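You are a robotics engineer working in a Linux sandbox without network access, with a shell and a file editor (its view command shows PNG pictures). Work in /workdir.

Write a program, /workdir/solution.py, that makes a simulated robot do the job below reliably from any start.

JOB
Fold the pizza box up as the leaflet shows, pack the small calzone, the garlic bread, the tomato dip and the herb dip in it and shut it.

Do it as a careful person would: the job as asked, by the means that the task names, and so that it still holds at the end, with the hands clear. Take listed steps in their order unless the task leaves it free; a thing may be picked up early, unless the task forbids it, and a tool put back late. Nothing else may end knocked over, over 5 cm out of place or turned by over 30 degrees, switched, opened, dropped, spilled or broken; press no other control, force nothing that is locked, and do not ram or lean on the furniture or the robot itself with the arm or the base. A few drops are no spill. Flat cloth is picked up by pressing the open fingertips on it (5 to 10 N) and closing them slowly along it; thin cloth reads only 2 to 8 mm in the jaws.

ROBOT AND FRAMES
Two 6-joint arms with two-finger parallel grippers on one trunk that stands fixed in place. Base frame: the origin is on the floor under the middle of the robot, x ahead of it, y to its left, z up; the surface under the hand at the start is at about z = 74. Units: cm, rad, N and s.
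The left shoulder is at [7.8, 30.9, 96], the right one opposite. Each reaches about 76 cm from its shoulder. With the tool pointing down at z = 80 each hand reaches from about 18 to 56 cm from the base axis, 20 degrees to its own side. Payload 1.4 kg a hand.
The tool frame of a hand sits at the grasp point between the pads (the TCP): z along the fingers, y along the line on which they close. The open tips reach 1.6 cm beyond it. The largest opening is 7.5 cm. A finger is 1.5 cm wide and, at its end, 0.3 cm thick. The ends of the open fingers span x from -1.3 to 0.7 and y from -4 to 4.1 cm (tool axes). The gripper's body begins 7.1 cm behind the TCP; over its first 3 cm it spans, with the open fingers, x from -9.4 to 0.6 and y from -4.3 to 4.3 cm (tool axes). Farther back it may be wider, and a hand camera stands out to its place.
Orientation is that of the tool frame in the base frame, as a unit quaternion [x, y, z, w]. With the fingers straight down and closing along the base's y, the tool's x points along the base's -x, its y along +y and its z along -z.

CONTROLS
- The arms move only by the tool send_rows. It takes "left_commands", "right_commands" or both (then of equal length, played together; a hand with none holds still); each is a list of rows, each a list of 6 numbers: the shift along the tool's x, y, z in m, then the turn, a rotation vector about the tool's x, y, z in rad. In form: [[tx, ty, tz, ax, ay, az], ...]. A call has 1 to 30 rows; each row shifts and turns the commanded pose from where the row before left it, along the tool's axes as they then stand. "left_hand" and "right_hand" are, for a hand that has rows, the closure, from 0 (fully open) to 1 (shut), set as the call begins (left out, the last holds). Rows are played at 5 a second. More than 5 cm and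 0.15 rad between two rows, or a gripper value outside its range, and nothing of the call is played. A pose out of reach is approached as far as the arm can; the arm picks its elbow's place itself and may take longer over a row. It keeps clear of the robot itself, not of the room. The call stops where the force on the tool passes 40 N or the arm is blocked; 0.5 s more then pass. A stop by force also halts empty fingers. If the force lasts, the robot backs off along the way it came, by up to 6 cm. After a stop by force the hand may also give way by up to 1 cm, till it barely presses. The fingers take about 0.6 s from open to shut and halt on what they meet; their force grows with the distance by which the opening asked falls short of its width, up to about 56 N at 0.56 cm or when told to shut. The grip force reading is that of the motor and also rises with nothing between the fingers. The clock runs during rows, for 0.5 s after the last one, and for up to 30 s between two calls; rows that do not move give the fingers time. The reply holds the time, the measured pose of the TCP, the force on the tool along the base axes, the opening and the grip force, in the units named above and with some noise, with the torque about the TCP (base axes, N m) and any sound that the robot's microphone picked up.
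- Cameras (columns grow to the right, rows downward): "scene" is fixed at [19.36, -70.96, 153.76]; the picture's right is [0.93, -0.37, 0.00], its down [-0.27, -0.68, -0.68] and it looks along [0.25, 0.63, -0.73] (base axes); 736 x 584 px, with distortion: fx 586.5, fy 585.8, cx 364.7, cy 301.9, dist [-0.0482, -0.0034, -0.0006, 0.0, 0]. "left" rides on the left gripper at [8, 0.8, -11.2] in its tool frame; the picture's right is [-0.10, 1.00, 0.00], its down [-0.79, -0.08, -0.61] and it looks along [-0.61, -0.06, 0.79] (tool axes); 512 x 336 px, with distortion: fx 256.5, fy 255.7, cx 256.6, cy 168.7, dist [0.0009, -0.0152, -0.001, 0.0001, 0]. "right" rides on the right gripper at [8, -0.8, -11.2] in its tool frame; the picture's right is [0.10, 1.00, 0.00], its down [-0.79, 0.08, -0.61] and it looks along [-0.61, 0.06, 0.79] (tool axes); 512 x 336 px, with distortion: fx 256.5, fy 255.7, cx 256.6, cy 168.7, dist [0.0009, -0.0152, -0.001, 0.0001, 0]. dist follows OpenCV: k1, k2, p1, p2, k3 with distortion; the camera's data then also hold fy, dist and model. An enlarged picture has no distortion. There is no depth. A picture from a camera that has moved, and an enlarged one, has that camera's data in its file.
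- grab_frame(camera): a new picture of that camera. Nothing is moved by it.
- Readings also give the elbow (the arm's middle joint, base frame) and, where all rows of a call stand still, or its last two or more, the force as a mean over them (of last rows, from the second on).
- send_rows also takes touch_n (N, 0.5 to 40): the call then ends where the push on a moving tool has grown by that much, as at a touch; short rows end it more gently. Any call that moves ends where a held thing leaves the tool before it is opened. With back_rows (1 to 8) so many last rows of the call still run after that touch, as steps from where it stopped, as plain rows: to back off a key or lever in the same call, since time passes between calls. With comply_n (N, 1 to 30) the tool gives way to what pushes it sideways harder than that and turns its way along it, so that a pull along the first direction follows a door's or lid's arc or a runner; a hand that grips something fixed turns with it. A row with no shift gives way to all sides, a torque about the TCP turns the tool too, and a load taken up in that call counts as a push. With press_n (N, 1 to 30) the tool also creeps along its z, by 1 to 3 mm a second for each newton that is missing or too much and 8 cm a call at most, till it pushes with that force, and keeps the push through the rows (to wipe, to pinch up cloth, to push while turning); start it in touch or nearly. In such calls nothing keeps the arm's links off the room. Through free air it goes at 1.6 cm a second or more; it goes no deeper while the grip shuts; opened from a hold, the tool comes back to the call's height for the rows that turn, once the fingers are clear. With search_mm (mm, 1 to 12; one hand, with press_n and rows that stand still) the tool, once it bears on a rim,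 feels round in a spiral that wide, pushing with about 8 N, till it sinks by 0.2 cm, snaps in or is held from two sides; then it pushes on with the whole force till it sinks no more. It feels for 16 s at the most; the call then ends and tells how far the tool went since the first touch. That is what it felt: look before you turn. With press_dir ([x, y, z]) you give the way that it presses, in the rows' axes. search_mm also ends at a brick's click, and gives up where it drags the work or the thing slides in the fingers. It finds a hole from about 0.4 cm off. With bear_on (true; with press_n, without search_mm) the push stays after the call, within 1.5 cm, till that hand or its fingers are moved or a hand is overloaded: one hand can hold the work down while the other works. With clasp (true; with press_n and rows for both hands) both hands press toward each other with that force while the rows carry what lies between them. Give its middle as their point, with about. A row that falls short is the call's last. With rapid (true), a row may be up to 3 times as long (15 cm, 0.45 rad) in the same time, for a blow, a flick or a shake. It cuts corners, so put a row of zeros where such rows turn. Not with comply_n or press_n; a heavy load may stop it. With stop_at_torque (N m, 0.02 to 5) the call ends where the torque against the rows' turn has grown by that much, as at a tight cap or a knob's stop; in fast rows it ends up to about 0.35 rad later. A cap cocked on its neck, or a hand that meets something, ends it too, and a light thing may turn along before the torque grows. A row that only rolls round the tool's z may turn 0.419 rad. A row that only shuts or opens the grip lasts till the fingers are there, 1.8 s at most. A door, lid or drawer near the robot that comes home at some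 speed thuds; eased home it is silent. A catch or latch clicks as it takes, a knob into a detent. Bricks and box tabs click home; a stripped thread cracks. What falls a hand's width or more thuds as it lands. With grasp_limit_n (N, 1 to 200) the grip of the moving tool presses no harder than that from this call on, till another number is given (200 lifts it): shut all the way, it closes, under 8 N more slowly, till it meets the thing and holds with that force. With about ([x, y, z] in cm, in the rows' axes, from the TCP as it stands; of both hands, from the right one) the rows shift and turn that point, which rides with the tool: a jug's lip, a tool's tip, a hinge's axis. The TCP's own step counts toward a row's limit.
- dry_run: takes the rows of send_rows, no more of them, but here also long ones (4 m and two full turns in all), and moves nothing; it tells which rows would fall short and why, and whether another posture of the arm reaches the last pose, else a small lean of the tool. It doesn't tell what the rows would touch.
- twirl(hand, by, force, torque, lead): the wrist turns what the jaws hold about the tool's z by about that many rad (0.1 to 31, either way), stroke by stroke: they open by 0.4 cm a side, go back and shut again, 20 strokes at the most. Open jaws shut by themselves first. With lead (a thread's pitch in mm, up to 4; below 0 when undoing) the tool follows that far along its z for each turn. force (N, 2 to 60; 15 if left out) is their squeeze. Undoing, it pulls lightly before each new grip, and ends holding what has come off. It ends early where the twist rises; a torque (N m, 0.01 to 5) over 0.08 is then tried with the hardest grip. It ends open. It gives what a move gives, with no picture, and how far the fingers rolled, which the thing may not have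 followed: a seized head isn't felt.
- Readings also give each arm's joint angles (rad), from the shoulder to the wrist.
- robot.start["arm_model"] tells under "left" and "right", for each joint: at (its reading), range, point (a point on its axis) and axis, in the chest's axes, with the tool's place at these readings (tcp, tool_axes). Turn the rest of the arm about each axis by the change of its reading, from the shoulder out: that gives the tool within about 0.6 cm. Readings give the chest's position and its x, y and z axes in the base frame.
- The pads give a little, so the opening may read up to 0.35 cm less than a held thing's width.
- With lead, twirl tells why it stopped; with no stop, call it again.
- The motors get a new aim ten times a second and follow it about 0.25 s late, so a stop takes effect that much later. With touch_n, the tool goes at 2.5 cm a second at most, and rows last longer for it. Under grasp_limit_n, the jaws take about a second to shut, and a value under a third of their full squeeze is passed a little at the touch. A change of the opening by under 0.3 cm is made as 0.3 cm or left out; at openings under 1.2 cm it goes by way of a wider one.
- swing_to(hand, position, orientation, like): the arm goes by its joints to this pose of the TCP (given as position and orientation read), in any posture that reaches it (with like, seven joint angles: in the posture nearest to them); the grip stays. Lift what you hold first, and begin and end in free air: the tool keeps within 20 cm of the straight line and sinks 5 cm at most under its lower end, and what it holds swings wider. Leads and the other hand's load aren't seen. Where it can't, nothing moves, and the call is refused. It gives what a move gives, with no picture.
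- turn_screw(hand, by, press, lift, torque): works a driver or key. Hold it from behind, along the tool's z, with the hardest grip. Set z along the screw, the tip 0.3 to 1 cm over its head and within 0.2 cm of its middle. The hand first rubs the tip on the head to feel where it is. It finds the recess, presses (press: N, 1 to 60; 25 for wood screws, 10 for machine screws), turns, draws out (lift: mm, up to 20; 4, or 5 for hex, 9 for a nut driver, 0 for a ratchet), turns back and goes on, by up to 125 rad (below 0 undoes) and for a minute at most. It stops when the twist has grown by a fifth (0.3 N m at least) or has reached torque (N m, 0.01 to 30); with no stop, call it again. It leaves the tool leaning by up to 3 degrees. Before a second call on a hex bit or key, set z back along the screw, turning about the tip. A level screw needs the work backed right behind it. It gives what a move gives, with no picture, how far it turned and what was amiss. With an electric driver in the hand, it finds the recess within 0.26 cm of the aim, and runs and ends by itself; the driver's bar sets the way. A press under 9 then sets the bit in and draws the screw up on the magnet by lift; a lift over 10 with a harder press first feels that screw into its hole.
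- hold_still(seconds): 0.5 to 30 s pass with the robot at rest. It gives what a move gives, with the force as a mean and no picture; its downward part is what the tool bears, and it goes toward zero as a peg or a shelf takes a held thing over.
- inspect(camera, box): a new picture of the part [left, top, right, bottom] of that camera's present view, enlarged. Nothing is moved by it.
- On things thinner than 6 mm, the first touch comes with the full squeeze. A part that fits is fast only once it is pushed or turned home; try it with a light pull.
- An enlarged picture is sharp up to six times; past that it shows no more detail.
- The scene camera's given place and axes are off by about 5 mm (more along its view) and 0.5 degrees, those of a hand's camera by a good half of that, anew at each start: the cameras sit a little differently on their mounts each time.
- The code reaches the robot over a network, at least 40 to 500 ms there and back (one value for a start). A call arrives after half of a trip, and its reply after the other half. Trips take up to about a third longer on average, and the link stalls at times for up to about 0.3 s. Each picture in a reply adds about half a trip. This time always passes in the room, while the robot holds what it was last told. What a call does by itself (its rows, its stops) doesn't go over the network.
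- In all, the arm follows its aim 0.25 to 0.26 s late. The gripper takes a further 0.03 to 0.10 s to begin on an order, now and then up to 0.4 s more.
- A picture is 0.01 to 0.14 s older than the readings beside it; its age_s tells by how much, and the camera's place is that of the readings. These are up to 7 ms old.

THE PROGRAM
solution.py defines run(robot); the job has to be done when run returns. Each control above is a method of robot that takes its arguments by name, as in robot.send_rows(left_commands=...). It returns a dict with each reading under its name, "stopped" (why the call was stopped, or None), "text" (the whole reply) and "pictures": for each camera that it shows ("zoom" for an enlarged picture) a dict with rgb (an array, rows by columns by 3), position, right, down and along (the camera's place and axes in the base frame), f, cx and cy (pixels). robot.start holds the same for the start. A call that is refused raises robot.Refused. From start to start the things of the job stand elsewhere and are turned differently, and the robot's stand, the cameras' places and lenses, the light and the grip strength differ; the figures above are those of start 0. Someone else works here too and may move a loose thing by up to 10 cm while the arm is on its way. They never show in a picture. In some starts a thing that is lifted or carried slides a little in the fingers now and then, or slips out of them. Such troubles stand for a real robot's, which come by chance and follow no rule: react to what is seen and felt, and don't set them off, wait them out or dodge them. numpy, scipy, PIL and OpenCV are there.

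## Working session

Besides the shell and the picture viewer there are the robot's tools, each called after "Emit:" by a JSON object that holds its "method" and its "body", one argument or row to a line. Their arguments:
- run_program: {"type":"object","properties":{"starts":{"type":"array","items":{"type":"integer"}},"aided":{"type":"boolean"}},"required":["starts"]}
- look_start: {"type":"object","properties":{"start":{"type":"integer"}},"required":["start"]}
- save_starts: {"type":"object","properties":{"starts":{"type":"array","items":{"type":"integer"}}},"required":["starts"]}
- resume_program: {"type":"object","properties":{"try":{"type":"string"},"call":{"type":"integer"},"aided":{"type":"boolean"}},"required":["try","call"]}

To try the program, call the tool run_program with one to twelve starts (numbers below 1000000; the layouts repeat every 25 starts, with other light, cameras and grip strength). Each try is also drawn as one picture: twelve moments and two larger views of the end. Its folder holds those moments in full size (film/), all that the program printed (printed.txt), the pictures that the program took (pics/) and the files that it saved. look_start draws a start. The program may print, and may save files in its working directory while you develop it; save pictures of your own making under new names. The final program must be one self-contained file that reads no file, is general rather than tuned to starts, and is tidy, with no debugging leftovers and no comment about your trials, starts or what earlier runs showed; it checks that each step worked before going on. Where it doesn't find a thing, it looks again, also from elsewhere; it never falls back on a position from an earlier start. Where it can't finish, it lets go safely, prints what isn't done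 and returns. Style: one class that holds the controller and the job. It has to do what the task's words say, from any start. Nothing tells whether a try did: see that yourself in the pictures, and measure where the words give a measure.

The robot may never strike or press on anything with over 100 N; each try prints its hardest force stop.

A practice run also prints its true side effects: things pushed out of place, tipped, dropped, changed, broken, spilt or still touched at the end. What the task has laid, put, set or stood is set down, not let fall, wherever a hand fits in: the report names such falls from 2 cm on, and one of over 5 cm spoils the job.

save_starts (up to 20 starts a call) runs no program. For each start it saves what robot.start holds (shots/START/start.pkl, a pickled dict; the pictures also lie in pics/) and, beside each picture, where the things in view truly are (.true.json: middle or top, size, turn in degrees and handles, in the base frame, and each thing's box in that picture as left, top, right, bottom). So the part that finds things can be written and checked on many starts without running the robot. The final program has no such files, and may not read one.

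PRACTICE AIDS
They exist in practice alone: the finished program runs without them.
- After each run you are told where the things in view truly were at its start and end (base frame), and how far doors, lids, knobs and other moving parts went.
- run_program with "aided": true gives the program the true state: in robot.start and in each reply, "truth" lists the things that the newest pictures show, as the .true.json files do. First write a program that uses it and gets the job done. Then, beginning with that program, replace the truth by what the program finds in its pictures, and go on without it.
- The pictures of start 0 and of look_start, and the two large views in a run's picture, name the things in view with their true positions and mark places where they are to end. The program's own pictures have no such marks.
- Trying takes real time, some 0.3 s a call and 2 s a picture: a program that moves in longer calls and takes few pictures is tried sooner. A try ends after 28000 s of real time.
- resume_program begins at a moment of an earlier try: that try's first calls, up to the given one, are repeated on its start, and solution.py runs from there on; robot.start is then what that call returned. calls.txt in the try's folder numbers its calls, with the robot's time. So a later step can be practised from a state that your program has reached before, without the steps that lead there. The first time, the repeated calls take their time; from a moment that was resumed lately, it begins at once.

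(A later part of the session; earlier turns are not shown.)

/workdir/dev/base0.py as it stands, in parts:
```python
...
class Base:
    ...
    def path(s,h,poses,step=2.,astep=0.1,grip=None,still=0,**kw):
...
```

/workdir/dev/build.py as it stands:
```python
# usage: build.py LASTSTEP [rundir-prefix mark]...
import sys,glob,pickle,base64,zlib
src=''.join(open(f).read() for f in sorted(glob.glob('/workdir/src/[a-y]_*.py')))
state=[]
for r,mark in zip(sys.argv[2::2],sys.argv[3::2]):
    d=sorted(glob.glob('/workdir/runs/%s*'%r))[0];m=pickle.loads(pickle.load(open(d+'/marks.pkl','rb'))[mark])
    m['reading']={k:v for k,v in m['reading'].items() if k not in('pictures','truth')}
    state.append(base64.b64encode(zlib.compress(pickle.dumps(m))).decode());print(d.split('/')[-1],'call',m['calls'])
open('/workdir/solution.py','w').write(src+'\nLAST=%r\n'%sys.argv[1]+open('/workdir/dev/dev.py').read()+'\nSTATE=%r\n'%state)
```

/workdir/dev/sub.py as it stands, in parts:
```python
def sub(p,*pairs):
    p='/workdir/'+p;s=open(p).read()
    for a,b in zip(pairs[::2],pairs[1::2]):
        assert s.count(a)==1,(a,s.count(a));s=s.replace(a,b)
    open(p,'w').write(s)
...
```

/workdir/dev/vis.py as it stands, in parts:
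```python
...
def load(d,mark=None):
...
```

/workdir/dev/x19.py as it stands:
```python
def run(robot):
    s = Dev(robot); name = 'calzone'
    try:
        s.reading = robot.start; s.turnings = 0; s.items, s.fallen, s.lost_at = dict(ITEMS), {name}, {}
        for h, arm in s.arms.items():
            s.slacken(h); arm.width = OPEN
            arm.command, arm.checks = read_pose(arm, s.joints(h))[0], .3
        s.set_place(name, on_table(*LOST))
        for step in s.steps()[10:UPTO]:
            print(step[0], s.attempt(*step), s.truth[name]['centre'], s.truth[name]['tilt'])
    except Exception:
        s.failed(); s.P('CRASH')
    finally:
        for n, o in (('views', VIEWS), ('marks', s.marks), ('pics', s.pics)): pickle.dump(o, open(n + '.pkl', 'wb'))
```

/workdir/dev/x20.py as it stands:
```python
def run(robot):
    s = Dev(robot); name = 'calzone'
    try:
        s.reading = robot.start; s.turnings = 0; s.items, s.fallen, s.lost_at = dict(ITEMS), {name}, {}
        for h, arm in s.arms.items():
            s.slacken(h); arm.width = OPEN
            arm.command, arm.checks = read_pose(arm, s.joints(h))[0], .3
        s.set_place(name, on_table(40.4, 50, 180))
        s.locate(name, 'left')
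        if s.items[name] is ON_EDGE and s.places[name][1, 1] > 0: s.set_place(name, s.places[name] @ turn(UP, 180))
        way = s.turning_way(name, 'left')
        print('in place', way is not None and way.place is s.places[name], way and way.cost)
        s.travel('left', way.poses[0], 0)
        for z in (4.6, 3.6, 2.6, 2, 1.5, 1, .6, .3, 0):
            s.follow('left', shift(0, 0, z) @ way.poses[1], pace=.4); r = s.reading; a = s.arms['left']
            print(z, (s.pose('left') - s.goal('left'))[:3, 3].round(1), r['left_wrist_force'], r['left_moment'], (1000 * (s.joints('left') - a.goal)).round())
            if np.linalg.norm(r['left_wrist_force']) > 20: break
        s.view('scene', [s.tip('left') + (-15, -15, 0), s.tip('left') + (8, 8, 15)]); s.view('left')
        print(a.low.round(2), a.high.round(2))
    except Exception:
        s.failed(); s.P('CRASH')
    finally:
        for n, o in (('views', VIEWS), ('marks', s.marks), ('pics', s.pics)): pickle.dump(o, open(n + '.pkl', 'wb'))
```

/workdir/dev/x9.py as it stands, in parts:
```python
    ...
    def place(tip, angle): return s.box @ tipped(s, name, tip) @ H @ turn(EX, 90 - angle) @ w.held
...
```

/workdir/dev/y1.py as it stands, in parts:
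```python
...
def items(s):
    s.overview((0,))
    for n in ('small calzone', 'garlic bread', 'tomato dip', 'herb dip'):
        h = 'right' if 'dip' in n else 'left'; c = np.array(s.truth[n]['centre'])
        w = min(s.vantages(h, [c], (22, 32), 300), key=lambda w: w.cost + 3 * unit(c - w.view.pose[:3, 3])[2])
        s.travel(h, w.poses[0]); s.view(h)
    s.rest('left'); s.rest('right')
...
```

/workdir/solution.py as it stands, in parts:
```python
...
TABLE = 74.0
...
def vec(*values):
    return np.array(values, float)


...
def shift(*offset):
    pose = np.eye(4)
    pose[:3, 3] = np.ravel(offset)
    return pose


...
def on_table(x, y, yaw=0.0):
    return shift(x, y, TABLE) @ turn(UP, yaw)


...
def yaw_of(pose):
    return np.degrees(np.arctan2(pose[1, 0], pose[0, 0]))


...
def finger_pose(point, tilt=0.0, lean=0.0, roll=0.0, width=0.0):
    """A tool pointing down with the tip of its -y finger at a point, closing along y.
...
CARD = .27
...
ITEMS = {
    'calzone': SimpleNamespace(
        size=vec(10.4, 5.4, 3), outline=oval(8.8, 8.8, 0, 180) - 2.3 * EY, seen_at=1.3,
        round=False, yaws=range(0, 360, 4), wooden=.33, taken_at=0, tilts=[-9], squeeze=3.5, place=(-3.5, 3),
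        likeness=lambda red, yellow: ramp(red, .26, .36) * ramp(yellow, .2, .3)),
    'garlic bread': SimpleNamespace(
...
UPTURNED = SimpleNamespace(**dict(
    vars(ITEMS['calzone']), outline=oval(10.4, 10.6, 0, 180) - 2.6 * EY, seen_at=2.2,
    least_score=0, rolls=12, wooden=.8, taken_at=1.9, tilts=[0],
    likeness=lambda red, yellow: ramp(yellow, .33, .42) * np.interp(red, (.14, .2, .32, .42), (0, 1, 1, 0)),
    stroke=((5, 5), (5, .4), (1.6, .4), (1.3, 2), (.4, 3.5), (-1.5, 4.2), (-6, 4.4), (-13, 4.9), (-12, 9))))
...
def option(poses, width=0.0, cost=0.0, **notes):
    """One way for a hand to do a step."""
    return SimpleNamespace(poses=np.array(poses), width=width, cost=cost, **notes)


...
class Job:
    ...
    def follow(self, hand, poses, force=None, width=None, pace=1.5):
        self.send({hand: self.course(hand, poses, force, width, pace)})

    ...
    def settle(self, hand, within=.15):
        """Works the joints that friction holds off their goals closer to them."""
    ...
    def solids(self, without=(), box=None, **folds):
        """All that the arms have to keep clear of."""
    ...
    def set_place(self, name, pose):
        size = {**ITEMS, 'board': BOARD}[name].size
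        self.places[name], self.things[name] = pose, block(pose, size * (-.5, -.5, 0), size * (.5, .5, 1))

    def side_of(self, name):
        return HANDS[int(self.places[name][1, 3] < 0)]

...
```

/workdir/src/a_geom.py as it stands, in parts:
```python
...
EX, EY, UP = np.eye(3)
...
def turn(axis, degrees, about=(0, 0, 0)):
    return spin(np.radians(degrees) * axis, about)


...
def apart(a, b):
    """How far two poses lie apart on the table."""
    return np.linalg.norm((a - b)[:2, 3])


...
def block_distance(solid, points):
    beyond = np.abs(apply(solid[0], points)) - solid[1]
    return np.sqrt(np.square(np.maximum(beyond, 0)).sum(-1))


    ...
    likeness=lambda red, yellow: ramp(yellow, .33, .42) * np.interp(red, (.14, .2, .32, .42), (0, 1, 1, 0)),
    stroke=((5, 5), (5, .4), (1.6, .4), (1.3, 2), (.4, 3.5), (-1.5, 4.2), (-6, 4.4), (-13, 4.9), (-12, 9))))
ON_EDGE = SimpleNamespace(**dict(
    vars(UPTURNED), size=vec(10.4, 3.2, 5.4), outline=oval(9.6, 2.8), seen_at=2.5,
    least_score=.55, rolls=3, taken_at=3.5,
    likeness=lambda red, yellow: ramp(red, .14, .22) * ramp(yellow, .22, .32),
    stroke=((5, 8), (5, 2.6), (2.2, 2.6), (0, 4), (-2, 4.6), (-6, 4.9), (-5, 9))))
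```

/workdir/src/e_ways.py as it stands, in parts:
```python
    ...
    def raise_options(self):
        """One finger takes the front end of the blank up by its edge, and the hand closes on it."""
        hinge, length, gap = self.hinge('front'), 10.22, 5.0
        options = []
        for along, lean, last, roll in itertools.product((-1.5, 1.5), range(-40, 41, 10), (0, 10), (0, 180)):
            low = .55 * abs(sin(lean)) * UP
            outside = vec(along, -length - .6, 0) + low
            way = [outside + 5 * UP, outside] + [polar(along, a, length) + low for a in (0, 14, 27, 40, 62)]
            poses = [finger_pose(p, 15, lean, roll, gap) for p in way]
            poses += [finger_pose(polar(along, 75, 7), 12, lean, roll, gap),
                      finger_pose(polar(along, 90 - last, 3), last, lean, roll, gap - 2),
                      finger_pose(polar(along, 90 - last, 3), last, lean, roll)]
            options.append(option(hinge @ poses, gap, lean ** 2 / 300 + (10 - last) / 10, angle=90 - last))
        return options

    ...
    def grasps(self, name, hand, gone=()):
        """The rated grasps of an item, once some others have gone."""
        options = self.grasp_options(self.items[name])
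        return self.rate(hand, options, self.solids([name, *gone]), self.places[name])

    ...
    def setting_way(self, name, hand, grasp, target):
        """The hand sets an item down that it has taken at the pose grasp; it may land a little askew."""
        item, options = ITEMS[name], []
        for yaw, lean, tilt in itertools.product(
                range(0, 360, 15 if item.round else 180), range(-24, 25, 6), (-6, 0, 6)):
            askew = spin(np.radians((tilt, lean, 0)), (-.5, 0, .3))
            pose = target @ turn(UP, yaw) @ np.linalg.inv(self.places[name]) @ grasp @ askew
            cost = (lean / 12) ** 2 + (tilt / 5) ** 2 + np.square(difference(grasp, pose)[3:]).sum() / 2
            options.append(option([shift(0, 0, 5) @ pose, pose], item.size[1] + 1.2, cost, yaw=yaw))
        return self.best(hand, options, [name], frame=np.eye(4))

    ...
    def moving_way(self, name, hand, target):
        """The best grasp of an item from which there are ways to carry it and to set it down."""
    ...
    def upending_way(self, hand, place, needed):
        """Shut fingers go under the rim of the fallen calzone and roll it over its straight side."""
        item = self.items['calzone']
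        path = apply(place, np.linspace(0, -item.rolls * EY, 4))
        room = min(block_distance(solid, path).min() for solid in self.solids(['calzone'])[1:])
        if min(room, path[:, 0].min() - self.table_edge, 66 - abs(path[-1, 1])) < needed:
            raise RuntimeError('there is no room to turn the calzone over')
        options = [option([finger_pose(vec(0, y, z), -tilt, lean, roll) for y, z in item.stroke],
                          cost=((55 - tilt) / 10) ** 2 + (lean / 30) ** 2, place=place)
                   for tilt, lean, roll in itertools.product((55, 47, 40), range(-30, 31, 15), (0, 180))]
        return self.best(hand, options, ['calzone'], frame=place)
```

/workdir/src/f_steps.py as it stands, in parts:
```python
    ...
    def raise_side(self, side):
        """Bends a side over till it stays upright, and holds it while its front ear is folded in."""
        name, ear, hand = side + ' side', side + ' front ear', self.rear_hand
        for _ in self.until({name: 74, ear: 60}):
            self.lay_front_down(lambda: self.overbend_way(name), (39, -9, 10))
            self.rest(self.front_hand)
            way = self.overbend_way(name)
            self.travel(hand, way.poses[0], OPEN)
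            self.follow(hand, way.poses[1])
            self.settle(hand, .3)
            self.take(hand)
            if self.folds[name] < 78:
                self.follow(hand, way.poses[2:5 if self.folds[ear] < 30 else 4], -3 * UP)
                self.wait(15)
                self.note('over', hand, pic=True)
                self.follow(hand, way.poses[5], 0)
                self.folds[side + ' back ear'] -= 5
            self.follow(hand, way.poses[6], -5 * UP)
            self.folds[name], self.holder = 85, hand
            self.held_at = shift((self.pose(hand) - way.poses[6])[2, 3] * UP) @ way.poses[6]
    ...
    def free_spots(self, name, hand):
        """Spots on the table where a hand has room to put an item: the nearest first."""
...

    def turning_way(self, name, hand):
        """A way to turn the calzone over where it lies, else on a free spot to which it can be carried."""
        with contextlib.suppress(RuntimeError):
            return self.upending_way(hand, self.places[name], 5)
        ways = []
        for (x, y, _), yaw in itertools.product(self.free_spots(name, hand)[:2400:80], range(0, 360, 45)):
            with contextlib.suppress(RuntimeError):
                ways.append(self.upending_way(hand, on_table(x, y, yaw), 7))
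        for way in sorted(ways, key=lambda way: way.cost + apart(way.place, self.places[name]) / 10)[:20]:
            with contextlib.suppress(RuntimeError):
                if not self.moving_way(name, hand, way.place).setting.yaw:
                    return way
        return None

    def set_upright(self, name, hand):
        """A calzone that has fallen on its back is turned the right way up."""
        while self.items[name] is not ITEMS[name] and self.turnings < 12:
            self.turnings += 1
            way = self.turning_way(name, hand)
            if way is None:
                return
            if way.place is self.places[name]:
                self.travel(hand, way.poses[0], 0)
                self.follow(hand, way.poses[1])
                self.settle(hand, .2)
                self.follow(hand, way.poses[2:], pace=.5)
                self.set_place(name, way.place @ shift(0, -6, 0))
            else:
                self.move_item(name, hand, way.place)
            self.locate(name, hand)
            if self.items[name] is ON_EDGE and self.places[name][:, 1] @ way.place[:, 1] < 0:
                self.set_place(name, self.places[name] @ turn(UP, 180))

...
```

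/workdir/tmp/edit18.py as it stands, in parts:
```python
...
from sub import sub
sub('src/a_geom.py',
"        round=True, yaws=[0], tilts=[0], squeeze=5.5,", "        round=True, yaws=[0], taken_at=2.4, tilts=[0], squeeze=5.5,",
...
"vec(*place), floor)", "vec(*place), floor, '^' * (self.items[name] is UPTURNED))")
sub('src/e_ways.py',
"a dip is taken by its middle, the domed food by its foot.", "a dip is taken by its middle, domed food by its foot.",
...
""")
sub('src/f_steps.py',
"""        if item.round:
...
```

Emit:
{"method": "resume_program", "body": {
  "try": "094_start144",
  "call": 1167,
  "aided": true
}}

```text
start 144: the program ran to its end; ended at 1477 s after 4 calls; force stops 0; side effects: none; picture: runs/099_start144/film.png
truly, at the start (base frame, cm): pizza box middle [50.5, -18.0, 74.1], turned 6.0 degrees; small calzone middle [55.3, 47.6, 76.5], turned -83.0 degrees; pizza box inside top [50.4, -17.9, 74.3], turned 6.0 degrees; garlic bread middle [56.8, 34.4, 76.2], turned -83.0 degrees; tomato dip middle [41.4, -53.7, 75.5], turned -66.0 degrees; herb dip middle [51.1, -47.0, 75.5], turned -86.0 degrees; serving board middle [55.9, 41.6, 74.5], turned -173.0 degrees; pizza box left side middle [38.4, -19.2, 74.1], turned to 0.0 degrees (shut 90.0, open 0.0); pizza box left front ear middle [39.6, -31.9, 74.1], turned to -0.0 degrees (shut 90.0, open 0.0); pizza box left back ear middle [37.2, -6.7, 74.1], turned to 0.0 degrees (shut 90.0, open 0.0); pizza box front wall middle [51.7, -30.6, 74.1], turned to -0.0 degrees (shut 90.0, open 0.0); pizza box wall top middle [51.9, -33.4, 74.1], turned to -0.0 degrees (shut 90.0, open 0.0); pizza box inner wall middle [52.2, -36.1, 74.1], turned to 0.0 degrees (shut 90.0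, open 0.0); pizza box lid flap middle [47.0, 18.2, 74.1], turned to 0.0 degrees (shut 90.0, open 0.0); pizza box back wall middle [49.2, -5.5, 74.1], turned to -0.0 degrees (shut 90.0, open 0.0); pizza box left lid wing middle [37.0, 5.8, 74.1], turned to 0.0 degrees (shut 90.0, open 0.0)
truly, at the end (base frame, cm): pizza box middle [40.9, -11.9, 74.1], turned 7.0 degrees; small calzone middle [40.8, 48.9, 75.4], turned 0.0 degrees; garlic bread middle [56.8, 34.4, 76.2], turned -83.0 degrees; tomato dip middle [41.4, -53.7, 75.5], turned -66.0 degrees; herb dip middle [51.1, -47.0, 75.5], turned -86.0 degrees; serving board middle [55.9, 41.6, 74.5], turned -173.0 degrees; pizza box lid flap middle [37.0, 21.9, 82.2], turned to 57.9 degrees (shut 90.0, open 0.0); pizza box wall top middle [42.1, -21.7, 79.1], turned to 88.9 degrees (shut 90.0, open 0.0); pizza box front wall middle [42.1, -22.0, 76.6], turned to 89.4 degrees (shut 90.0, open 0.0); pizza box left side middle [31.3, -13.0, 76.6], turned to 89.2 degrees (shut 90.0, open 0.0); pizza box right lid wing middle [47.3, 13.1, 79.3], turned to 88.3 degrees (shut 90.0, open 0.0); pizza box lid middle [38.1, 12.2, 77.4], turned to 12.5 degrees (shut 90.0, open 0.0); pizza box left lid wing middle [29.0, 10.9, 79.3], turned to 88.1 degrees (shut 90.0, open 0.0); pizza box right side middle [50.6, -10.8, 76.6], turned to 89.2 degrees (shut 90.0, open 0.0); pizza box left back ear middle [32.9, -3.0, 76.6], turned to 91.7 degrees (shut 90.0, open 0.0); pizza box right back ear middle [46.7, -1.6, 76.6], turned to 96.7 degrees (shut 90.0, open 0.0)
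truly, parts that move: pizza box left side turns from 90 (shut) to 0 (open) degrees: 0 at the start, 0 to 89.2 on the way, 89.2 at the end; pizza box left front ear turns from 90 (shut) to 0 (open) degrees: -0 at the start, -0 to -0 on the way, -0 at the end; pizza box left back ear turns from 90 (shut) to 0 (open) degrees: 0 at the start, 0 to 91.7 on the way, 91.7 at the end; pizza box front wall turns from 90 (shut) to 0 (open) degrees: -0 at the start, -0 to 89.4 on the way, 89.4 at the end; pizza box wall top turns from 90 (shut) to 0 (open) degrees: -0 at the start, -0 to 88.9 on the way, 88.9 at the end; pizza box inner wall turns from 90 (shut) to 0 (open) degrees: 0 at the start, 0 to 0 on the way, 0 at the end; pizza box lid flap turns from 90 (shut) to 0 (open) degrees: 0 at the start, 0 to 57.9 on the way, 57.9 at the end; pizza box back wall turns from 90 (shut) to 0 (open) degrees: -0 at the start, -0 to -0 on the way, -0 at the end
in place False None
```

```bash
cd /workdir && export OMP_NUM_THREADS=1 && cut -c1-200 runs/099_start144/log.txt | head -30; sed -i "s/way = s.turning_way(name, 'left')/way = s.upending_way('left', on_table(37.5, 46.5, 180), 5)/" dev/x20.py; python3 dev/build.py shut 094_start144 fold_flap && cat dev/x20.py >> solution.py
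```

```text
spot calzone 0.88 [40.4 49.36 180. ] 0.0 ^
carry calzone 0.0 0.0 1.3 [4.2 4.2 4.2 4.2 4.2]
carry calzone 0.0 0.0 1.3 [4.2 4.2 4.2 4.2 4.2]
carry calzone 0.0 0.0 1.3 [4.2 4.2 4.2 4.2 4.2]
carry calzone 0.0 0.0 1.3 [4.2 4.2 4.2 4.2 4.2]
carry calzone 0.0 0.0 1.3 [4.2 4.2 4.2 4.2 4.2]
carry calzone 0.0 0.0 1.3 [4.2 4.2 4.2 4.2 4.2]
FAIL 984 AttributeError: 'NoneType' object has no attribute 'poses'
 end ls=89 lfe=90 lbe=92 fr=89 to=89 in=90 fl=58 ba=6 lw=88 li=12 rw=88 rbe=97 rs=89 rfe=90
CRASH
094_start144 call 981
```

Emit:
{"method": "resume_program", "body": {
  "try": "094_start144",
  "call": 1167,
  "aided": true
}}

```text
start 144: the program ran to its end; ended at 1493 s after 25 calls; force stops 0; side effects: none; picture: runs/100_start144/film.png
truly, at the start (base frame, cm): pizza box middle [50.5, -18.0, 74.1], turned 6.0 degrees; small calzone middle [55.3, 47.6, 76.5], turned -83.0 degrees; pizza box inside top [50.4, -17.9, 74.3], turned 6.0 degrees; garlic bread middle [56.8, 34.4, 76.2], turned -83.0 degrees; tomato dip middle [41.4, -53.7, 75.5], turned -66.0 degrees; herb dip middle [51.1, -47.0, 75.5], turned -86.0 degrees; serving board middle [55.9, 41.6, 74.5], turned -173.0 degrees; pizza box left side middle [38.4, -19.2, 74.1], turned to 0.0 degrees (shut 90.0, open 0.0); pizza box left front ear middle [39.6, -31.9, 74.1], turned to -0.0 degrees (shut 90.0, open 0.0); pizza box left back ear middle [37.2, -6.7, 74.1], turned to 0.0 degrees (shut 90.0, open 0.0); pizza box front wall middle [51.7, -30.6, 74.1], turned to -0.0 degrees (shut 90.0, open 0.0); pizza box wall top middle [51.9, -33.4, 74.1], turned to -0.0 degrees (shut 90.0, open 0.0); pizza box inner wall middle [52.2, -36.1, 74.1], turned to 0.0 degrees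 (shut 90.0, open 0.0); pizza box lid flap middle [47.0, 18.2, 74.1], turned to 0.0 degrees (shut 90.0, open 0.0); pizza box back wall middle [49.2, -5.5, 74.1], turned to -0.0 degrees (shut 90.0, open 0.0); pizza box left lid wing middle [37.0, 5.8, 74.1], turned to 0.0 degrees (shut 90.0, open 0.0)
truly, at the end (base frame, cm): pizza box middle [40.9, -11.9, 74.1], turned 7.0 degrees; small calzone middle [40.8, 48.9, 75.4], turned 0.0 degrees; garlic bread middle [56.8, 34.4, 76.2], turned -83.0 degrees; tomato dip middle [41.4, -53.7, 75.5], turned -66.0 degrees; herb dip middle [51.1, -47.0, 75.5], turned -86.0 degrees; serving board middle [55.9, 41.6, 74.5], turned -173.0 degrees; pizza box lid flap middle [37.0, 21.9, 82.2], turned to 57.9 degrees (shut 90.0, open 0.0); pizza box wall top middle [42.1, -21.7, 79.1], turned to 88.9 degrees (shut 90.0, open 0.0); pizza box front wall middle [42.1, -22.0, 76.6], turned to 89.4 degrees (shut 90.0, open 0.0); pizza box lid middle [38.1, 12.2, 77.4], turned to 12.5 degrees (shut 90.0, open 0.0); pizza box right lid wing middle [47.3, 13.1, 79.3], turned to 88.3 degrees (shut 90.0, open 0.0); pizza box left lid wing middle [29.0, 10.9, 79.3], turned to 88.1 degrees (shut 90.0, open 0.0); pizza box left side middle [31.3, -13.0, 76.6], turned to 89.2 degrees (shut 90.0, open 0.0); pizza box right side middle [50.6, -10.8, 76.6], turned to 89.2 degrees (shut 90.0, open 0.0); pizza box left back ear middle [32.9, -3.0, 76.6], turned to 91.7 degrees (shut 90.0, open 0.0); pizza box back wall middle [39.5, 0.7, 74.3], turned to 4.6 degrees (shut 90.0, open 0.0)
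truly, parts that move: pizza box left side turns from 90 (shut) to 0 (open) degrees: 0 at the start, 0 to 89.2 on the way, 89.2 at the end; pizza box left front ear turns from 90 (shut) to 0 (open) degrees: -0 at the start, -0 to -0 on the way, -0 at the end; pizza box left back ear turns from 90 (shut) to 0 (open) degrees: 0 at the start, 0 to 91.7 on the way, 91.7 at the end; pizza box front wall turns from 90 (shut) to 0 (open) degrees: -0 at the start, -0 to 89.4 on the way, 89.4 at the end; pizza box wall top turns from 90 (shut) to 0 (open) degrees: -0 at the start, -0 to 88.9 on the way, 88.9 at the end; pizza box inner wall turns from 90 (shut) to 0 (open) degrees: 0 at the start, 0 to 0 on the way, 0 at the end; pizza box lid flap turns from 90 (shut) to 0 (open) degrees: 0 at the start, 0 to 57.9 on the way, 57.9 at the end; pizza box back wall turns from 90 (shut) to 0 (open) degrees: -0 at the start, -0 to 4.6 on the way, 4.6 at the end
in place False 1.6662697008359237
4.6 [-0.1  0.  -0.2] [0.0, 1.0, 2.1] [0.03, 0.08, 0.01] [ -2.   8.   3.  -6.  -4. -10.]
3.6 [-0.1 -0.  -0.1] [-0.2, -0.7, 0.9] [0.06, 0.07, -0.02] [-1.  3.  2.  1. -4. -3.]
2.6 [ 0.  -0.1 -0.2] [-0.2, -0.4, 1.6] [0.02, 0.04, -0.02] [  1.   7.   3. -15.  -4.  -4.]
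2 [-0.  -0.1 -0.2] [-1.1, 1.1, 1.3] [0.02, 0.1, -0.01] [ 1.  4.  1. -1. -4. -2.]
1.5 [ 0.3 -0.1  0. ] [-1.3, 0.0, 2.0] [0.03, 0.05, 0.02] [ 1.  1. -9.  6. -4. -2.]
1 [ 0.3 -0.1  0. ] [-0.3, 0.1, 1.5] [0.02, 0.06, 0.03] [ 1.  1. -9.  4. -4. -2.]
0.6 [ 0.4 -0.1  0.1] [-0.5, 0.2, 1.6] [0.04, 0.09, 0.0] [  1.  -1. -11.   6.  -4.  -2.]
0.3 [ 0.4 -0.   0.1] [-0.8, -0.1, 1.3] [0.03, 0.02, -0.03] [-1. -0. -9.  2. -4. -2.]
0 [ 0.3 -0.1  0.1] [-1.6, -1.5, 3.0] [0.04, 0.09, -0.01] [ 1. -4. -9. 10. -5. -2.]
[-2.58 -1.54  0.03 -1.54  0.03 -2.06] [3.02 2.06 3.05 1.54 3.11 2.06]
```

```bash
cd /workdir && export OMP_NUM_THREADS=1 && python3 - <<'E'
import sys
sys.path.insert(0,'/workdir/dev')
from sub import sub
sub('src/f_steps.py',"""                self.follow(hand, way.poses[1])
                self.settle(hand, .2)
                self.follow(hand, way.poses[2:], pace=.5)
""","""                self.follow(hand, shift(0, 0, 1) @ way.poses[1], pace=1)
                self.settle(hand, .2)
                self.follow(hand, way.poses[1:], pace=.4)
""","""                if not self.moving_way(name, hand, way.place).setting.yaw:
                    return way
""","""                self.moving_way(name, hand, way.place)
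                return way
""")
sub('src/e_ways.py',"""        for yaw, lean, tilt in itertools.product(
                range(0, 360, 15 if item.round else 180), range(-24, 25, 6), (-6, 0, 6)):
""","""        yaws = range(0, 360, 15) if item.round else (0, 180) if target[2, 3] > TABLE + CARD / 2 else [0]
        for yaw, lean, tilt in itertools.product(yaws, range(-24, 25, 6), (-6, 0, 6)):
""","cost, yaw=yaw))","cost))",
"""        options = [option([finger_pose(vec(0, y, z), -tilt, lean, roll) for y, z in item.stroke],
                          cost=((55 - tilt) / 10) ** 2 + (lean / 30) ** 2, place=place)
                   for tilt, lean, roll in itertools.product((55, 47, 40), range(-30, 31, 15), (0, 180))]
""","""        options = []
        for tilt, lean, roll in itertools.product((55, 47, 40), range(-30, 31, 15), (0, 180)):
            poses = [finger_pose(vec(0, y, z + abs(lean) / 100), -tilt, lean, roll) for y, z in item.stroke]
            options.append(option(poses, cost=((55 - tilt) / 10) ** 2 + (lean / 30) ** 2, place=place))
""")
E
grep -n "\.yaw\b" src/*.py
cat > tmp/c98.py <<'E'
import sys
sys.path.insert(0,'/workdir/dev')
exec(open('/workdir/dev/vis.py').read())
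def job(d):
    M=pickle.load(open(d+'/marks.pkl','rb'));J=Job.__new__(Job);J.P=lambda *a:0
    J.__dict__.update(pickle.loads(M['fold_flap'])); J.items=dict(ITEMS,calzone=UPTURNED); J.fallen={'calzone'}; return J
for d in sorted(glob.glob('/workdir/runs/082*')+glob.glob('/workdir/runs/093*'))[::2]:
    J=job(d); h=J.side_of('calzone'); sp=J.free_spots('calzone',h); out=[]; t=time.time()
    for yaw in (30,210):
        J.set_place('calzone',on_table(58,8*(1 if h=='left' else -1),yaw))
        if not J.grasps('calzone',h): out.append('nograsp'); continue
        w=J.turning_way('calzone',h)
        out.append(None if w is None else (w.place[:2,3].round().tolist(),round(yaw_of(w.place))))
    print(d[-3:],len(sp),out,'%.0fs'%(time.time()-t),flush=True)
E
timeout 570 python3 tmp/c98.py; python3 dev/build.py shut 094_start144 fold_flap && cat dev/x19.py >> solution.py && echo "LOST,UPTO=(41,49),11" >> solution.py
```

```text
131 1186 [([34.0, 37.0], 0), ([34.0, 37.0], 0)] 5s
133 277 [([38.0, 47.0], 45), ([38.0, 47.0], 45)] 3s
135 1520 [None, None] 77s
137 617 [([38.0, 48.0], 135), ([38.0, 48.0], 135)] 2s
139 2360 [([39.0, 34.0], 45), ([39.0, 34.0], 45)] 4s
141 832 [([48.0, 45.0], 45), ([48.0, 45.0], 45)] 2s
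109 2127 [([41.0, 42.0], 45), ([41.0, 42.0], 45)] 4s
115 1147 [([43.0, 42.0], 45), None] 14s
144 1192 [([40.0, 35.0], 0), ([40.0, 35.0], 0)] 2s
147 1257 [([42.0, 40.0], 180), ([42.0, 40.0], 180)] 2s
152 2772 [([46.0, 54.0], 90), ([46.0, 54.0], 90)] 4s
094_start144 call 981
```

Emit:
{"method": "resume_program", "body": {
  "try": "094_start144",
  "call": 1167,
  "aided": true
}}

```text
start 144: the program ran to its end; ended at 1672 s after 176 calls; force stops 0; side effects: none; picture: runs/101_start144/film.png
truly, at the start (base frame, cm): pizza box middle [50.5, -18.0, 74.1], turned 6.0 degrees; small calzone middle [55.3, 47.6, 76.5], turned -83.0 degrees; pizza box inside top [50.4, -17.9, 74.3], turned 6.0 degrees; garlic bread middle [56.8, 34.4, 76.2], turned -83.0 degrees; tomato dip middle [41.4, -53.7, 75.5], turned -66.0 degrees; herb dip middle [51.1, -47.0, 75.5], turned -86.0 degrees; serving board middle [55.9, 41.6, 74.5], turned -173.0 degrees; pizza box left side middle [38.4, -19.2, 74.1], turned to 0.0 degrees (shut 90.0, open 0.0); pizza box left front ear middle [39.6, -31.9, 74.1], turned to -0.0 degrees (shut 90.0, open 0.0); pizza box left back ear middle [37.2, -6.7, 74.1], turned to 0.0 degrees (shut 90.0, open 0.0); pizza box front wall middle [51.7, -30.6, 74.1], turned to -0.0 degrees (shut 90.0, open 0.0); pizza box wall top middle [51.9, -33.4, 74.1], turned to -0.0 degrees (shut 90.0, open 0.0); pizza box inner wall middle [52.2, -36.1, 74.1], turned to 0.0 degrees (shut 90.0, open 0.0); pizza box lid flap middle [47.0, 18.2, 74.1], turned to 0.0 degrees (shut 90.0, open 0.0); pizza box back wall middle [49.2, -5.5, 74.1], turned to -0.0 degrees (shut 90.0, open 0.0); pizza box left lid wing middle [37.0, 5.8, 74.1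], turned to 0.0 degrees (shut 90.0, open 0.0)
truly, at the end (base frame, cm): pizza box middle [41.2, -11.9, 74.1], turned 7.0 degrees; small calzone middle [37.2, -9.3, 75.8], turned -84.0 degrees; pizza box inside top [41.1, -11.7, 74.3], turned 7.0 degrees; garlic bread middle [56.8, 34.5, 76.2], turned -83.0 degrees; tomato dip middle [41.4, -53.7, 75.5], turned -66.0 degrees; herb dip middle [51.1, -47.0, 75.5], turned -86.0 degrees; pizza box left back ear middle [33.1, -3.0, 76.6], turned to 91.7 degrees (shut 90.0, open 0.0); pizza box left side middle [31.6, -13.0, 76.6], turned to 89.2 degrees (shut 90.0, open 0.0); pizza box back wall middle [39.7, 0.6, 74.3], turned to 4.5 degrees (shut 90.0, open 0.0); pizza box right back ear middle [47.0, -1.6, 76.6], turned to 96.7 degrees (shut 90.0, open 0.0); pizza box wall top middle [42.3, -21.7, 79.1], turned to 88.9 degrees (shut 90.0, open 0.0); pizza box left front ear middle [35.6, -22.5, 76.6], turned to 89.6 degrees (shut 90.0, open 0.0); pizza box right side middle [50.8, -10.8, 76.6], turned to 89.2 degrees (shut 90.0, open 0.0); pizza box inner wall middle [42.3, -21.3, 76.7], turned to 90.3 degrees (shut 90.0, open 0.0); pizza box front wall middle [42.4, -22.0, 76.6], turned to 89.4 degrees (shut 90.0, open 0.0); pizza box left lid wing middle [29.1, 10.9, 79.3], turned to 88.1 degrees (shut 90.0, open 0.0)
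truly, parts that move: pizza box left side turns from 90 (shut) to 0 (open) degrees: 0 at the start, 0 to 89.2 on the way, 89.2 at the end; pizza box left front ear turns from 90 (shut) to 0 (open) degrees: -0 at the start, -0 to 89.6 on the way, 89.6 at the end; pizza box left back ear turns from 90 (shut) to 0 (open) degrees: 0 at the start, 0 to 91.7 on the way, 91.7 at the end; pizza box front wall turns from 90 (shut) to 0 (open) degrees: -0 at the start, -0 to 89.4 on the way, 89.4 at the end; pizza box wall top turns from 90 (shut) to 0 (open) degrees: -0 at the start, -0 to 88.9 on the way, 88.9 at the end; pizza box inner wall turns from 90 (shut) to 0 (open) degrees: 0 at the start, 0 to 90.3 on the way, 90.3 at the end; pizza box lid flap turns from 90 (shut) to 0 (open) degrees: 0 at the start, 0 to 57.9 on the way, 57.9 at the end; pizza box back wall turns from 90 (shut) to 0 (open) degrees: -0 at the start, -0 to 4.6 on the way, 4.5 at the end
The calzone slipped out of the fingers.
pack the calzone True [37.2, -9.3, 75.8] 0
```

```bash
cd /workdir && export OMP_NUM_THREADS=1; grep -v "^carry" runs/101_start144/log.txt | cut -c1-100; sed -n 1175,1188p runs/077_start110/calls.txt | tr '\n' ';'; sed -n 1470,1484p runs/077_start109/calls.txt | tr '\n' ';'; sed -i 's/s.reading = robot.start; s.turnings = 0;/s.reading = robot.start; s.turnings = 0; s.board_drawn = 3;/' dev/x19.py; python3 dev/build.py shut 077_start110 fold_flap && cat dev/x19.py >> solution.py && echo "LOST,UPTO=(48,5),11" >> solution.py
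```

```text
spot calzone 0.89 [40.52 49.32 180. ] 0.0 ^
spot calzone 0.90 [40.52 49.32 180. ] 0.0 ^
spot calzone 0.80 [40.48 49.28 180. ] 0.0 ^
 picked 6.4 N l [6.9 60.5 0.8] e [0.3 0.1 0.2] F [0 0 0] w4.54 ls=89 lfe=90 lbe=92 fr=89 to=89 in=90
 set l [9.4 59.9 0.6] e [-0.2 -0.2 0.1] F [-1 0 4] w4.54
spot calzone 0.89 [42.88 49.32 180. ] 0.0 ^
spot calzone 0.87 [42.56 49.32 180. ] 0.0 ^
spot calzone 0.77 [42.68 49.44 180. ] 0.0 ^
 picked 2.7 N l [8.4 60.3 0.5] e [-0.2 0. -0.1] F [0 0 2] w4.85
 set l [11.5 59.9 0.5] e [-0.1 -0. 0. ] F [0 0 2] w4.85
spot calzone 0.90 [45.88 49.64 180. ] 0.0 ^
spot calzone 0.88 [46.2 49.64 184. ] 0.0 ^
spot calzone 0.82 [45.68 49.44 180. ] 0.0 ^
 picked 4.7 N l [9.3 60.4 0.6] e [0. 0.1 -0. ] F [1 1 -1] w4.89
!! 1088 stopped in row 4 (left hand): the held thing left the tool; the comman
spot calzone 0.91 [45.07 43.46 52. ] 0.0 
spot calzone 0.94 [44.75 43.46 52. ] 0.0 
spot calzone 0.88 [44.87 43.74 56. ] 0.0 
 picked 3.9 N l [9.1 54.5 0.7] e [-0.1 0.2 0. ] F [0 0 0] w4.81
 set l [-3.7 2.7 1. ] e [-0.2 0.2 0.4] F [0 1 4] w4.81
look 1154 0.78 [41.6 -11.6 7.1] lfe=96(90) rfe=98(90)
spot calzone 0.88 [37.27 -9.49 276. ] 0.27 
1175 1373.2 s send_rows;1176 1373.3 s dry_run;1177 1377.5 s send_rows;1178 1377.6 s dry_run;1179 1379.2 s send_rows;1180 1379.2 s dry_run;1181 1380.0 s send_rows;1182 1380.0 s dry_run;1183 1381.6 s send_rows;1184 1382.0 s dry_run;1185 1383.5 s send_rows;1186 1383.6 s grab_frame;1187 1383.7 s inspect;1188 1383.8 s grab_frame;1470 1679.5 s dry_run;1471 1680.3 s send_rows;1472 1680.4 s dry_run;1473 1681.2 s send_rows;1474 1681.3 s dry_run;1475 1682.5 s send_rows;1476 1682.6 s dry_run;1477 1683.4 s send_rows;1478 1683.5 s dry_run;1479 1685.2 s send_rows;1480 1685.5 s dry_run;1481 1687.6 s send_rows;1482 1687.7 s grab_frame;1483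 1687.9 s inspect;1484 1688.1 s grab_frame;077_start110 call 1141
```

Emit:
{"method": "resume_program", "body": {
  "try": "077_start110",
  "call": 1188,
  "aided": true
}}

```text
start 110: the program ran to its end; ended at 2212 s after 680 calls; force stops 0; side effects: none; picture: runs/102_start110/film.png
truly, at the start (base frame, cm): pizza box middle [45.8, -5.3, 74.1], turned -13.0 degrees; small calzone middle [61.8, 41.9, 76.5], turned 139.0 degrees; pizza box inside top [45.9, -5.1, 74.3], turned -13.0 degrees; garlic bread middle [51.9, 50.7, 76.2], turned 139.0 degrees; tomato dip middle [36.9, -32.8, 75.5], turned 127.0 degrees; herb dip middle [54.3, -40.0, 75.5], turned -11.0 degrees; pizza box left front ear middle [31.1, -14.9, 74.1], turned to -0.0 degrees (shut 90.0, open 0.0); pizza box front wall middle [42.9, -17.6, 74.1], turned to -0.0 degrees (shut 90.0, open 0.0); pizza box wall top middle [42.2, -20.3, 74.1], turned to -0.0 degrees (shut 90.0, open 0.0); pizza box inner wall middle [41.6, -23.0, 74.1], turned to 0.0 degrees (shut 90.0, open 0.0); pizza box left side middle [34.0, -2.5, 74.1], turned to 0.0 degrees (shut 90.0, open 0.0); pizza box right front ear middle [54.6, -20.5, 74.1], turned to -0.0 degrees (shut 90.0, open 0.0); pizza box right side middle [57.6, -8.1, 74.1], turned to 0.0 degrees (shut 90.0, open 0.0); pizza box left back ear middle [37.0, 9.7, 74.1], turned to 0.0 degrees (shut 90.0, open 0.0); pizza box back wall middle [48.8, 7.0, 74.1], turned to -0.0 degrees (shut 90.0, open 0.0); pizza box right back ear middle [60.5, 4.1, 74.1], turned to 0.0 degrees (shut 90.0, open 0.0)
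truly, at the end (base frame, cm): pizza box middle [39.3, -13.9, 74.1], turned 8.0 degrees; small calzone middle [35.4, -11.7, 75.7], turned -83.0 degrees; pizza box inside top [39.3, -13.7, 74.3], turned 8.0 degrees; garlic bread middle [42.9, -9.9, 75.5], turned 99.0 degrees; tomato dip middle [31.7, -50.6, 75.5], turned 127.0 degrees; herb dip middle [49.5, -50.7, 75.5], turned -26.0 degrees; pizza box left back ear middle [31.1, -5.4, 76.6], turned to 94.8 degrees (shut 90.0, open 0.0); pizza box left side middle [29.7, -15.3, 76.6], turned to 89.2 degrees (shut 90.0, open 0.0); pizza box back wall middle [37.5, -1.4, 74.4], turned to 6.4 degrees (shut 90.0, open 0.0); pizza box right back ear middle [44.8, -3.4, 76.6], turned to 93.0 degrees (shut 90.0, open 0.0); pizza box left lid wing middle [26.9, 7.9, 80.5], turned to 88.5 degrees (shut 90.0, open 0.0); pizza box wall top middle [40.7, -23.7, 79.1], turned to 88.5 degrees (shut 90.0, open 0.0); pizza box right side middle [48.9, -12.6, 76.6], turned to 89.5 degrees (shut 90.0, open 0.0); pizza box lid middle [36.0, 9.7, 78.6], turned to 17.7 degrees (shut 90.0, open 0.0); pizza box left front ear middle [34.0, -24.6, 76.6], turned to 89.6 degrees (shut 90.0, open 0.0); pizza box inner wall middle [40.7, -23.3, 76.7], turned to 90.6 degrees (shut 90.0, open 0.0)
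truly, parts that move: pizza box left front ear turns from 90 (shut) to 0 (open) degrees: -0 at the start, -28 to 136.8 on the way, 89.6 at the end; pizza box front wall turns from 90 (shut) to 0 (open) degrees: -0 at the start, -0 to 93 on the way, 89.4 at the end; pizza box wall top turns from 90 (shut) to 0 (open) degrees: -0 at the start, -1.3 to 98.4 on the way, 88.5 at the end; pizza box inner wall turns from 90 (shut) to 0 (open) degrees: 0 at the start, -1.5 to 109.2 on the way, 90.6 at the end; pizza box left side turns from 90 (shut) to 0 (open) degrees: 0 at the start, 0 to 143.3 on the way, 89.2 at the end; pizza box right front ear turns from 90 (shut) to 0 (open) degrees: -0 at the start, -31.9 to 139.4 on the way, 89.6 at the end; pizza box right side turns from 90 (shut) to 0 (open) degrees: 0 at the start, 0 to 146.1 on the way, 89.5 at the end; pizza box left back ear turns from 90 (shut) to 0 (open) degrees: 0 at the start, -16.7 to 158.7 on the way, 94.8 at the end
The calzone slipped out of the fingers.
The calzone slipped out of the fingers.
The calzone slipped out of the fingers.
The calzone slipped out of the fingers.
Could not pack the calzone: the calzone is not found.
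Could not pack the calzone: the calzone is not found.
The calzone slipped out of the fingers.
The calzone slipped out of the fingers.
pack the calzone True [35.4, -11.7, 75.7] 1
```

```bash
cd /workdir && export OMP_NUM_THREADS=1; cut -c1-90 runs/102_start110/log.txt | sed 's/\[[0-9. ]*\]$//; s/calzone/c/; s/ e \[[^]]*\]//' | awk '{ if ($1 ~ /^carry/) {c=$0} else { if (c) print c; c=""; print } }' | head -110
```

```text
spot c 0.89 [46.56 3.24 28. ] 0.0 ^
carry-shift c 18.0 2.9 4.5 
spot c 0.85 [46.88 2.92 28. ] 0.0 ^
carry-shift c 18.0 3.0 4.3 
spot c 0.70 [47.48 4. 24. ] 1.0 ^
 picked 3.1 N l [8.4 13.6 0.6] F [4 -2 0] w5.05 lfe=90 fr=89 to=89 in=91 
!! 1170 stopped in row 6 (left hand): the held thing left the tool; the comman
spot c 0.91 [48.38 4.25 0. ] 0.0 ^
carry-shift c 10.3 1.5 4.5 
spot c 0.92 [48.54 4.25 0. ] 0.0 ^
carry-shift c 10.1 1.7 4.6 
spot c 0.86 [48.98 4.21 356. ] 0.0 ^
 picked 4.0 N l [13.2 14.7 0.5] F [0 0 0] w4.43 rbe=93
 set l [19.7 13.9 0.7] F [-1 0 0] w4.40
spot c 0.93 [55.98 3.77 8. ] 0.0 ^
carry c 1.5 0.0 3.8 
spot c 0.87 [55.66 3.77 4. ] 0.0 ^
carry c 1.3 0.0 3.9 
spot c 0.87 [56.1 3.73 4. ] 0.0 ^
 picked 3.7 N l [17.5 13.9 0.4] F [-1 0 0] w4.74
 set l [3.4 47.2 0.4] F [-1 0 4] w4.74
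spot c 0.83 [38.48 35.34 0. ] 0.0 ^
spot c 0.75 [38.48 24.22 216. ] 0.0 |
carry-shift c 12.8 0.2 1.3 
spot c 0.77 [38.32 23.9 216. ] 0.0 |
carry-shift c 13.9 0.3 1.3 
spot c 0.75 [38.28 23.86 216. ] 0.0 |
 picked 2.2 N l [2.5 35.6 2.7] F [0 1 2] w2.76 ba=5 li=17
!! 1300 stopped in row 3 (left hand): the held thing left the tool; the comman
spot c 0.56 [38.81 23.5 220. ] 0.0 |
carry-shift c 13.3 0.7 2.6 
spot c 0.61 [39.13 23.66 228. ] 0.0 |
carry-shift c 10.4 0.2 1.3 
spot c 0.69 [38.93 23.3 232. ] 0.0 |
 picked 2.4 N l [3.2 35.4 2.7] F [0 0 2] w2.67 li=14
!! 1339 stopped in row 3 (left hand): the held thing left the tool; the comman
spot c 0.64 [39.79 23.16 232. ] 0.0 |
carry-shift c 10.6 0.0 1.3 
spot c 0.60 [39.15 22.68 236. ] 0.0 |
carry-shift c 11.0 0.0 1.6 
spot c 0.60 [39.59 23.28 232. ] 0.0 |
 picked 2.7 N l [4.4 35.9 2.5] F [0 0 1] w2.20
!! 1372 stopped in row 3 (left hand): the held thing left the tool; the comman
spot c 0.63 [39.93 22.64 244. ] 0.0 |
carry-shift c 8.8 0.0 1.8 
spot c 0.25 [39.61 21.84 64. ] 0.0 ^
spot c 0.19 [38.46 21.66 64. ] 0.0 ^
spot c 0.25 [38.78 22.14 64. ] 0.0 ^
FAIL 1424 pack:2482 set_upright:2403 move_item:2343 pick:2324 locate:1371 RuntimeError: th
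 end
look 1450 0.69 [39.3 -13.5 9.1] rfe=99(90)
spot c 0.57 [39.74 22.14 248. ] 0.0 |
carry-shift c 9.5 0.9 7.6 
spot c 0.57 [45.98 11.58 268. ] 0.0 |
carry c 1.4 2.7 7.0 
spot c 0.01 [46.26 2.9 272. ] 0.0 ^
spot c 0.14 [40.38 26.46 252. ] 0.0 ^
spot c 0.67 [39.56 22.14 248. ] 0.0 |
carry-shift c 10.0 1.1 8.6 
spot c 0.22 [38.56 21.94 64. ] 0.0 ^
spot c 0.20 [38.6 21.82 64. ] 0.0 ^
spot c 0.20 [38.52 21.96 64. ] 0.0 ^
spot c 0.26 [38.78 21.82 64. ] 0.0 ^
FAIL 1529 pack:2482 set_upright:2403 move_item:2343 pick:2324 locate:1371 RuntimeError: th
 end
look 1555 0.77 [39.4 -13.6 9. ] lfe=83(90)
spot c 0.60 [46.3 16.06 276. ] 0.0 |
spot garlic bread 0.80 [50.96 51.06 136. ] 1.0 
carry garlic bread 0.6 3.8 3.6 
spot garlic bread 0.78 [50.76 51.34 136. ] 1.0 
 picked 3.7 N l [21.9 61.5 1.2] F [0 0 2] w3.91
 set l [3.9 2.5 0.3] F [0 0 1] w3.91
look 1611 0.74 [39.5 -13.6 9. ] in=97(91)
spot garlic bread 0.77 [42.83 -9.74 108. ] 0.27 
spot c 0.09 [42.14 22.3 296. ] 0.0 ^
spot c 0.26 [38.92 21.82 64. ] 0.0 ^
spot c 0.48 [40.22 21.84 252. ] 0.0 
carry c 6.3 10.8 6.9 
spot c 0.01 [41.78 20.84 108. ] 0.0 ^
spot c 0.71 [39.74 22.32 252. ] 0.0 |
carry c 5.1 10.9 7.3 
spot c 0.06 [39.54 25.32 296. ] 0.0 ^
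spot c 0.66 [40.06 22.8 244. ] 0.0 |
carry-shift c 9.7 0.9 7.6 
spot c 0.18 [38.26 21.8 64. ] 0.0 ^
 picked 6.3 N l [7.6 37.9 2.2] F [-3 1 0] w1.77
!! 1678 stopped in row 8 (left hand): the held thing left the tool; the comman
look 1691 0.74 [39.3 -13.6 9. ] to=82(89) in=97(91) lfe=82(90) rfe=98(90)
spot c 0.68 [33.95 36.19 180. ] 0.0 |
carry-shift c 6.6 1.5 1.5 
spot c 0.93 [34.27 37.63 8. ] 0.0 
carry c 1.1 7.9 2.8 
spot c 0.91 [34.39 37.43 8. ] 0.0 
 picked 3.9 N l [2.6 51.5 0.6] F [-1 -1 0] w4.71
 set l [-0.3 39.2 0.5] F [0 0 1] w4.71
spot c 0.92 [33. 24.68 0. ] 0.0 
spot c 0.93 [33.32 25. 0. ] 0.0 
carry c 4.2 6.5 8.8 
spot c 0.94 [33.12 24.8 0. ] 0.0 
 picked 2.0 N l [-0.3 39.3 0.5] F [0 0 0] w5.05
!! 1757 stopped in row 5 (left hand): the held thing left the tool; the comman
look 1770 0.77 [39.4 -13.6 9. ] to=81(89) in=99(91) lfe=82(90) rfe=98(90)
spot c 0.93 [34.43 25.99 4. ] 0.0 
spot c 0.91 [34.43 25.67 4. ] 0.0 
carry c 2.1 3.5 7.2 
spot c 0.87 [34.55 25.95 4. ] 0.0 
 picked 2.7 N l [1.6 39.5 0.5] F [0 0 0] w4.84
 set l [-3.6 2.4 0.7] F [1 0 3] w4.84
look 1818 0.76 [39.7 -13.6 9.1] to=82(88) in=97(91) lfe=81(90) rfe=98(90)
spot c 0.90 [35.52 -11.65 280. ] 0.27 
```

```bash
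cd /workdir && export OMP_NUM_THREADS=1 && python3 - <<'E'
import sys
sys.path.insert(0,'/workdir/dev')
from sub import sub
sub('src/a_geom.py',"(.4, 3.5), (-1.5, 4.2), (-6, 4.4), (-13, 4.9), (-12, 9))))","(.4, 3.3), (-1.5, 4.1), (-6.5, 4.3), (-9, 3.8), (-8, 8))))",
"""    least_score=.55, rolls=3, taken_at=3.5,
    likeness=""","""    least_score=.55, rolls=3, likeness=""")
sub('src/e_ways.py',"np.linspace(0, -item.rolls * EY, 4))","np.linspace((0, 0, 5), (0, -item.rolls, 5), 4))",
"""        room = min(block_distance(solid, path).min() for solid in self.solids(['calzone'])[1:])
""","""        room = min(block_distance(solid, path + lift * UP).min()
                   for solid in self.solids(['calzone'])[1:] for lift in (-5, 0, 5))
""")
sub('src/e_ways.py',"np.linspace((0, 0, 5), (0, -item.rolls, 5), 4))","np.linspace(0, -item.rolls * EY, 4))","for lift in (-5, 0, 5))","for lift in (0, 5, 10))")
s=open('src/f_steps.py').read()
a=s.index("    def turning_way"); b=s.index("    def set_upright")
s=s[:a]+'''    def turning_way(self, name, hand):
        """A way to roll the calzone over where it lies, else on a free spot to which it can be carried."""
        here, ways, makeshift = self.places[name], [], None
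        for yaw in (0, 180) if self.items[name] is ON_EDGE else [0]:
            with contextlib.suppress(RuntimeError):
                return self.upending_way(hand, here @ turn(UP, yaw), 4)
        for (x, y, _), yaw in itertools.product(self.free_spots(name, hand)[:2400:80], range(0, 360, 45)):
            with contextlib.suppress(RuntimeError):
                ways.append(self.upending_way(hand, on_table(x, y, yaw), 6.5))
        for way in sorted(ways, key=lambda way: way.cost + apart(way.place, here) / 10)[:12]:
            with contextlib.suppress(RuntimeError):
                if self.moving_way(name, hand, way.place).handier is None:
                    return way
                makeshift = way
        return makeshift

'''+s[b:]
open('src/f_steps.py','w').write(s)
sub('src/f_steps.py',"if way.place is self.places[name]:","if not apart(way.place, self.places[name]):","has fallen on its back is turned","has fallen on its back or edge is turned")
E
grep -n "^def apart" -A3 src/*.py; timeout 500 python3 tmp/c98.py; python3 dev/build.py shut 077_start110 fold_flap && cat dev/x19.py >> solution.py && echo "LOST,UPTO=(48,5),11" >> solution.py
```

```text
src/a_geom.py:83:def apart(a, b):
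src/a_geom.py-84-    """How far two poses lie apart on the table."""
src/a_geom.py-85-    return np.linalg.norm((a - b)[:2, 3])
src/a_geom.py-86-
131 1186 [None, None] 1s
133 277 [([38.0, 47.0], 45), ([36.0, 54.0], 0)] 9s
135 1520 [None, None] 50s
137 617 [([38.0, 48.0], 135), ([38.0, 48.0], 135)] 3s
139 2360 [([28.0, 54.0], 45), ([36.0, 50.0], -135)] 4s
141 832 [([48.0, 45.0], 45), ([42.0, 46.0], 180)] 3s
109 2127 [([41.0, 42.0], 45), ([43.0, 45.0], 135)] 5s
115 1147 [([43.0, 42.0], 45), ([39.0, 47.0], 180)] 14s
144 1192 [([42.0, 42.0], 0), ([42.0, 47.0], 180)] 3s
147 1257 [([40.0, 47.0], 135), ([42.0, 40.0], 180)] 4s
152 2772 [([44.0, 62.0], 45), ([44.0, 62.0], 45)] 16s
077_start110 call 1141
```

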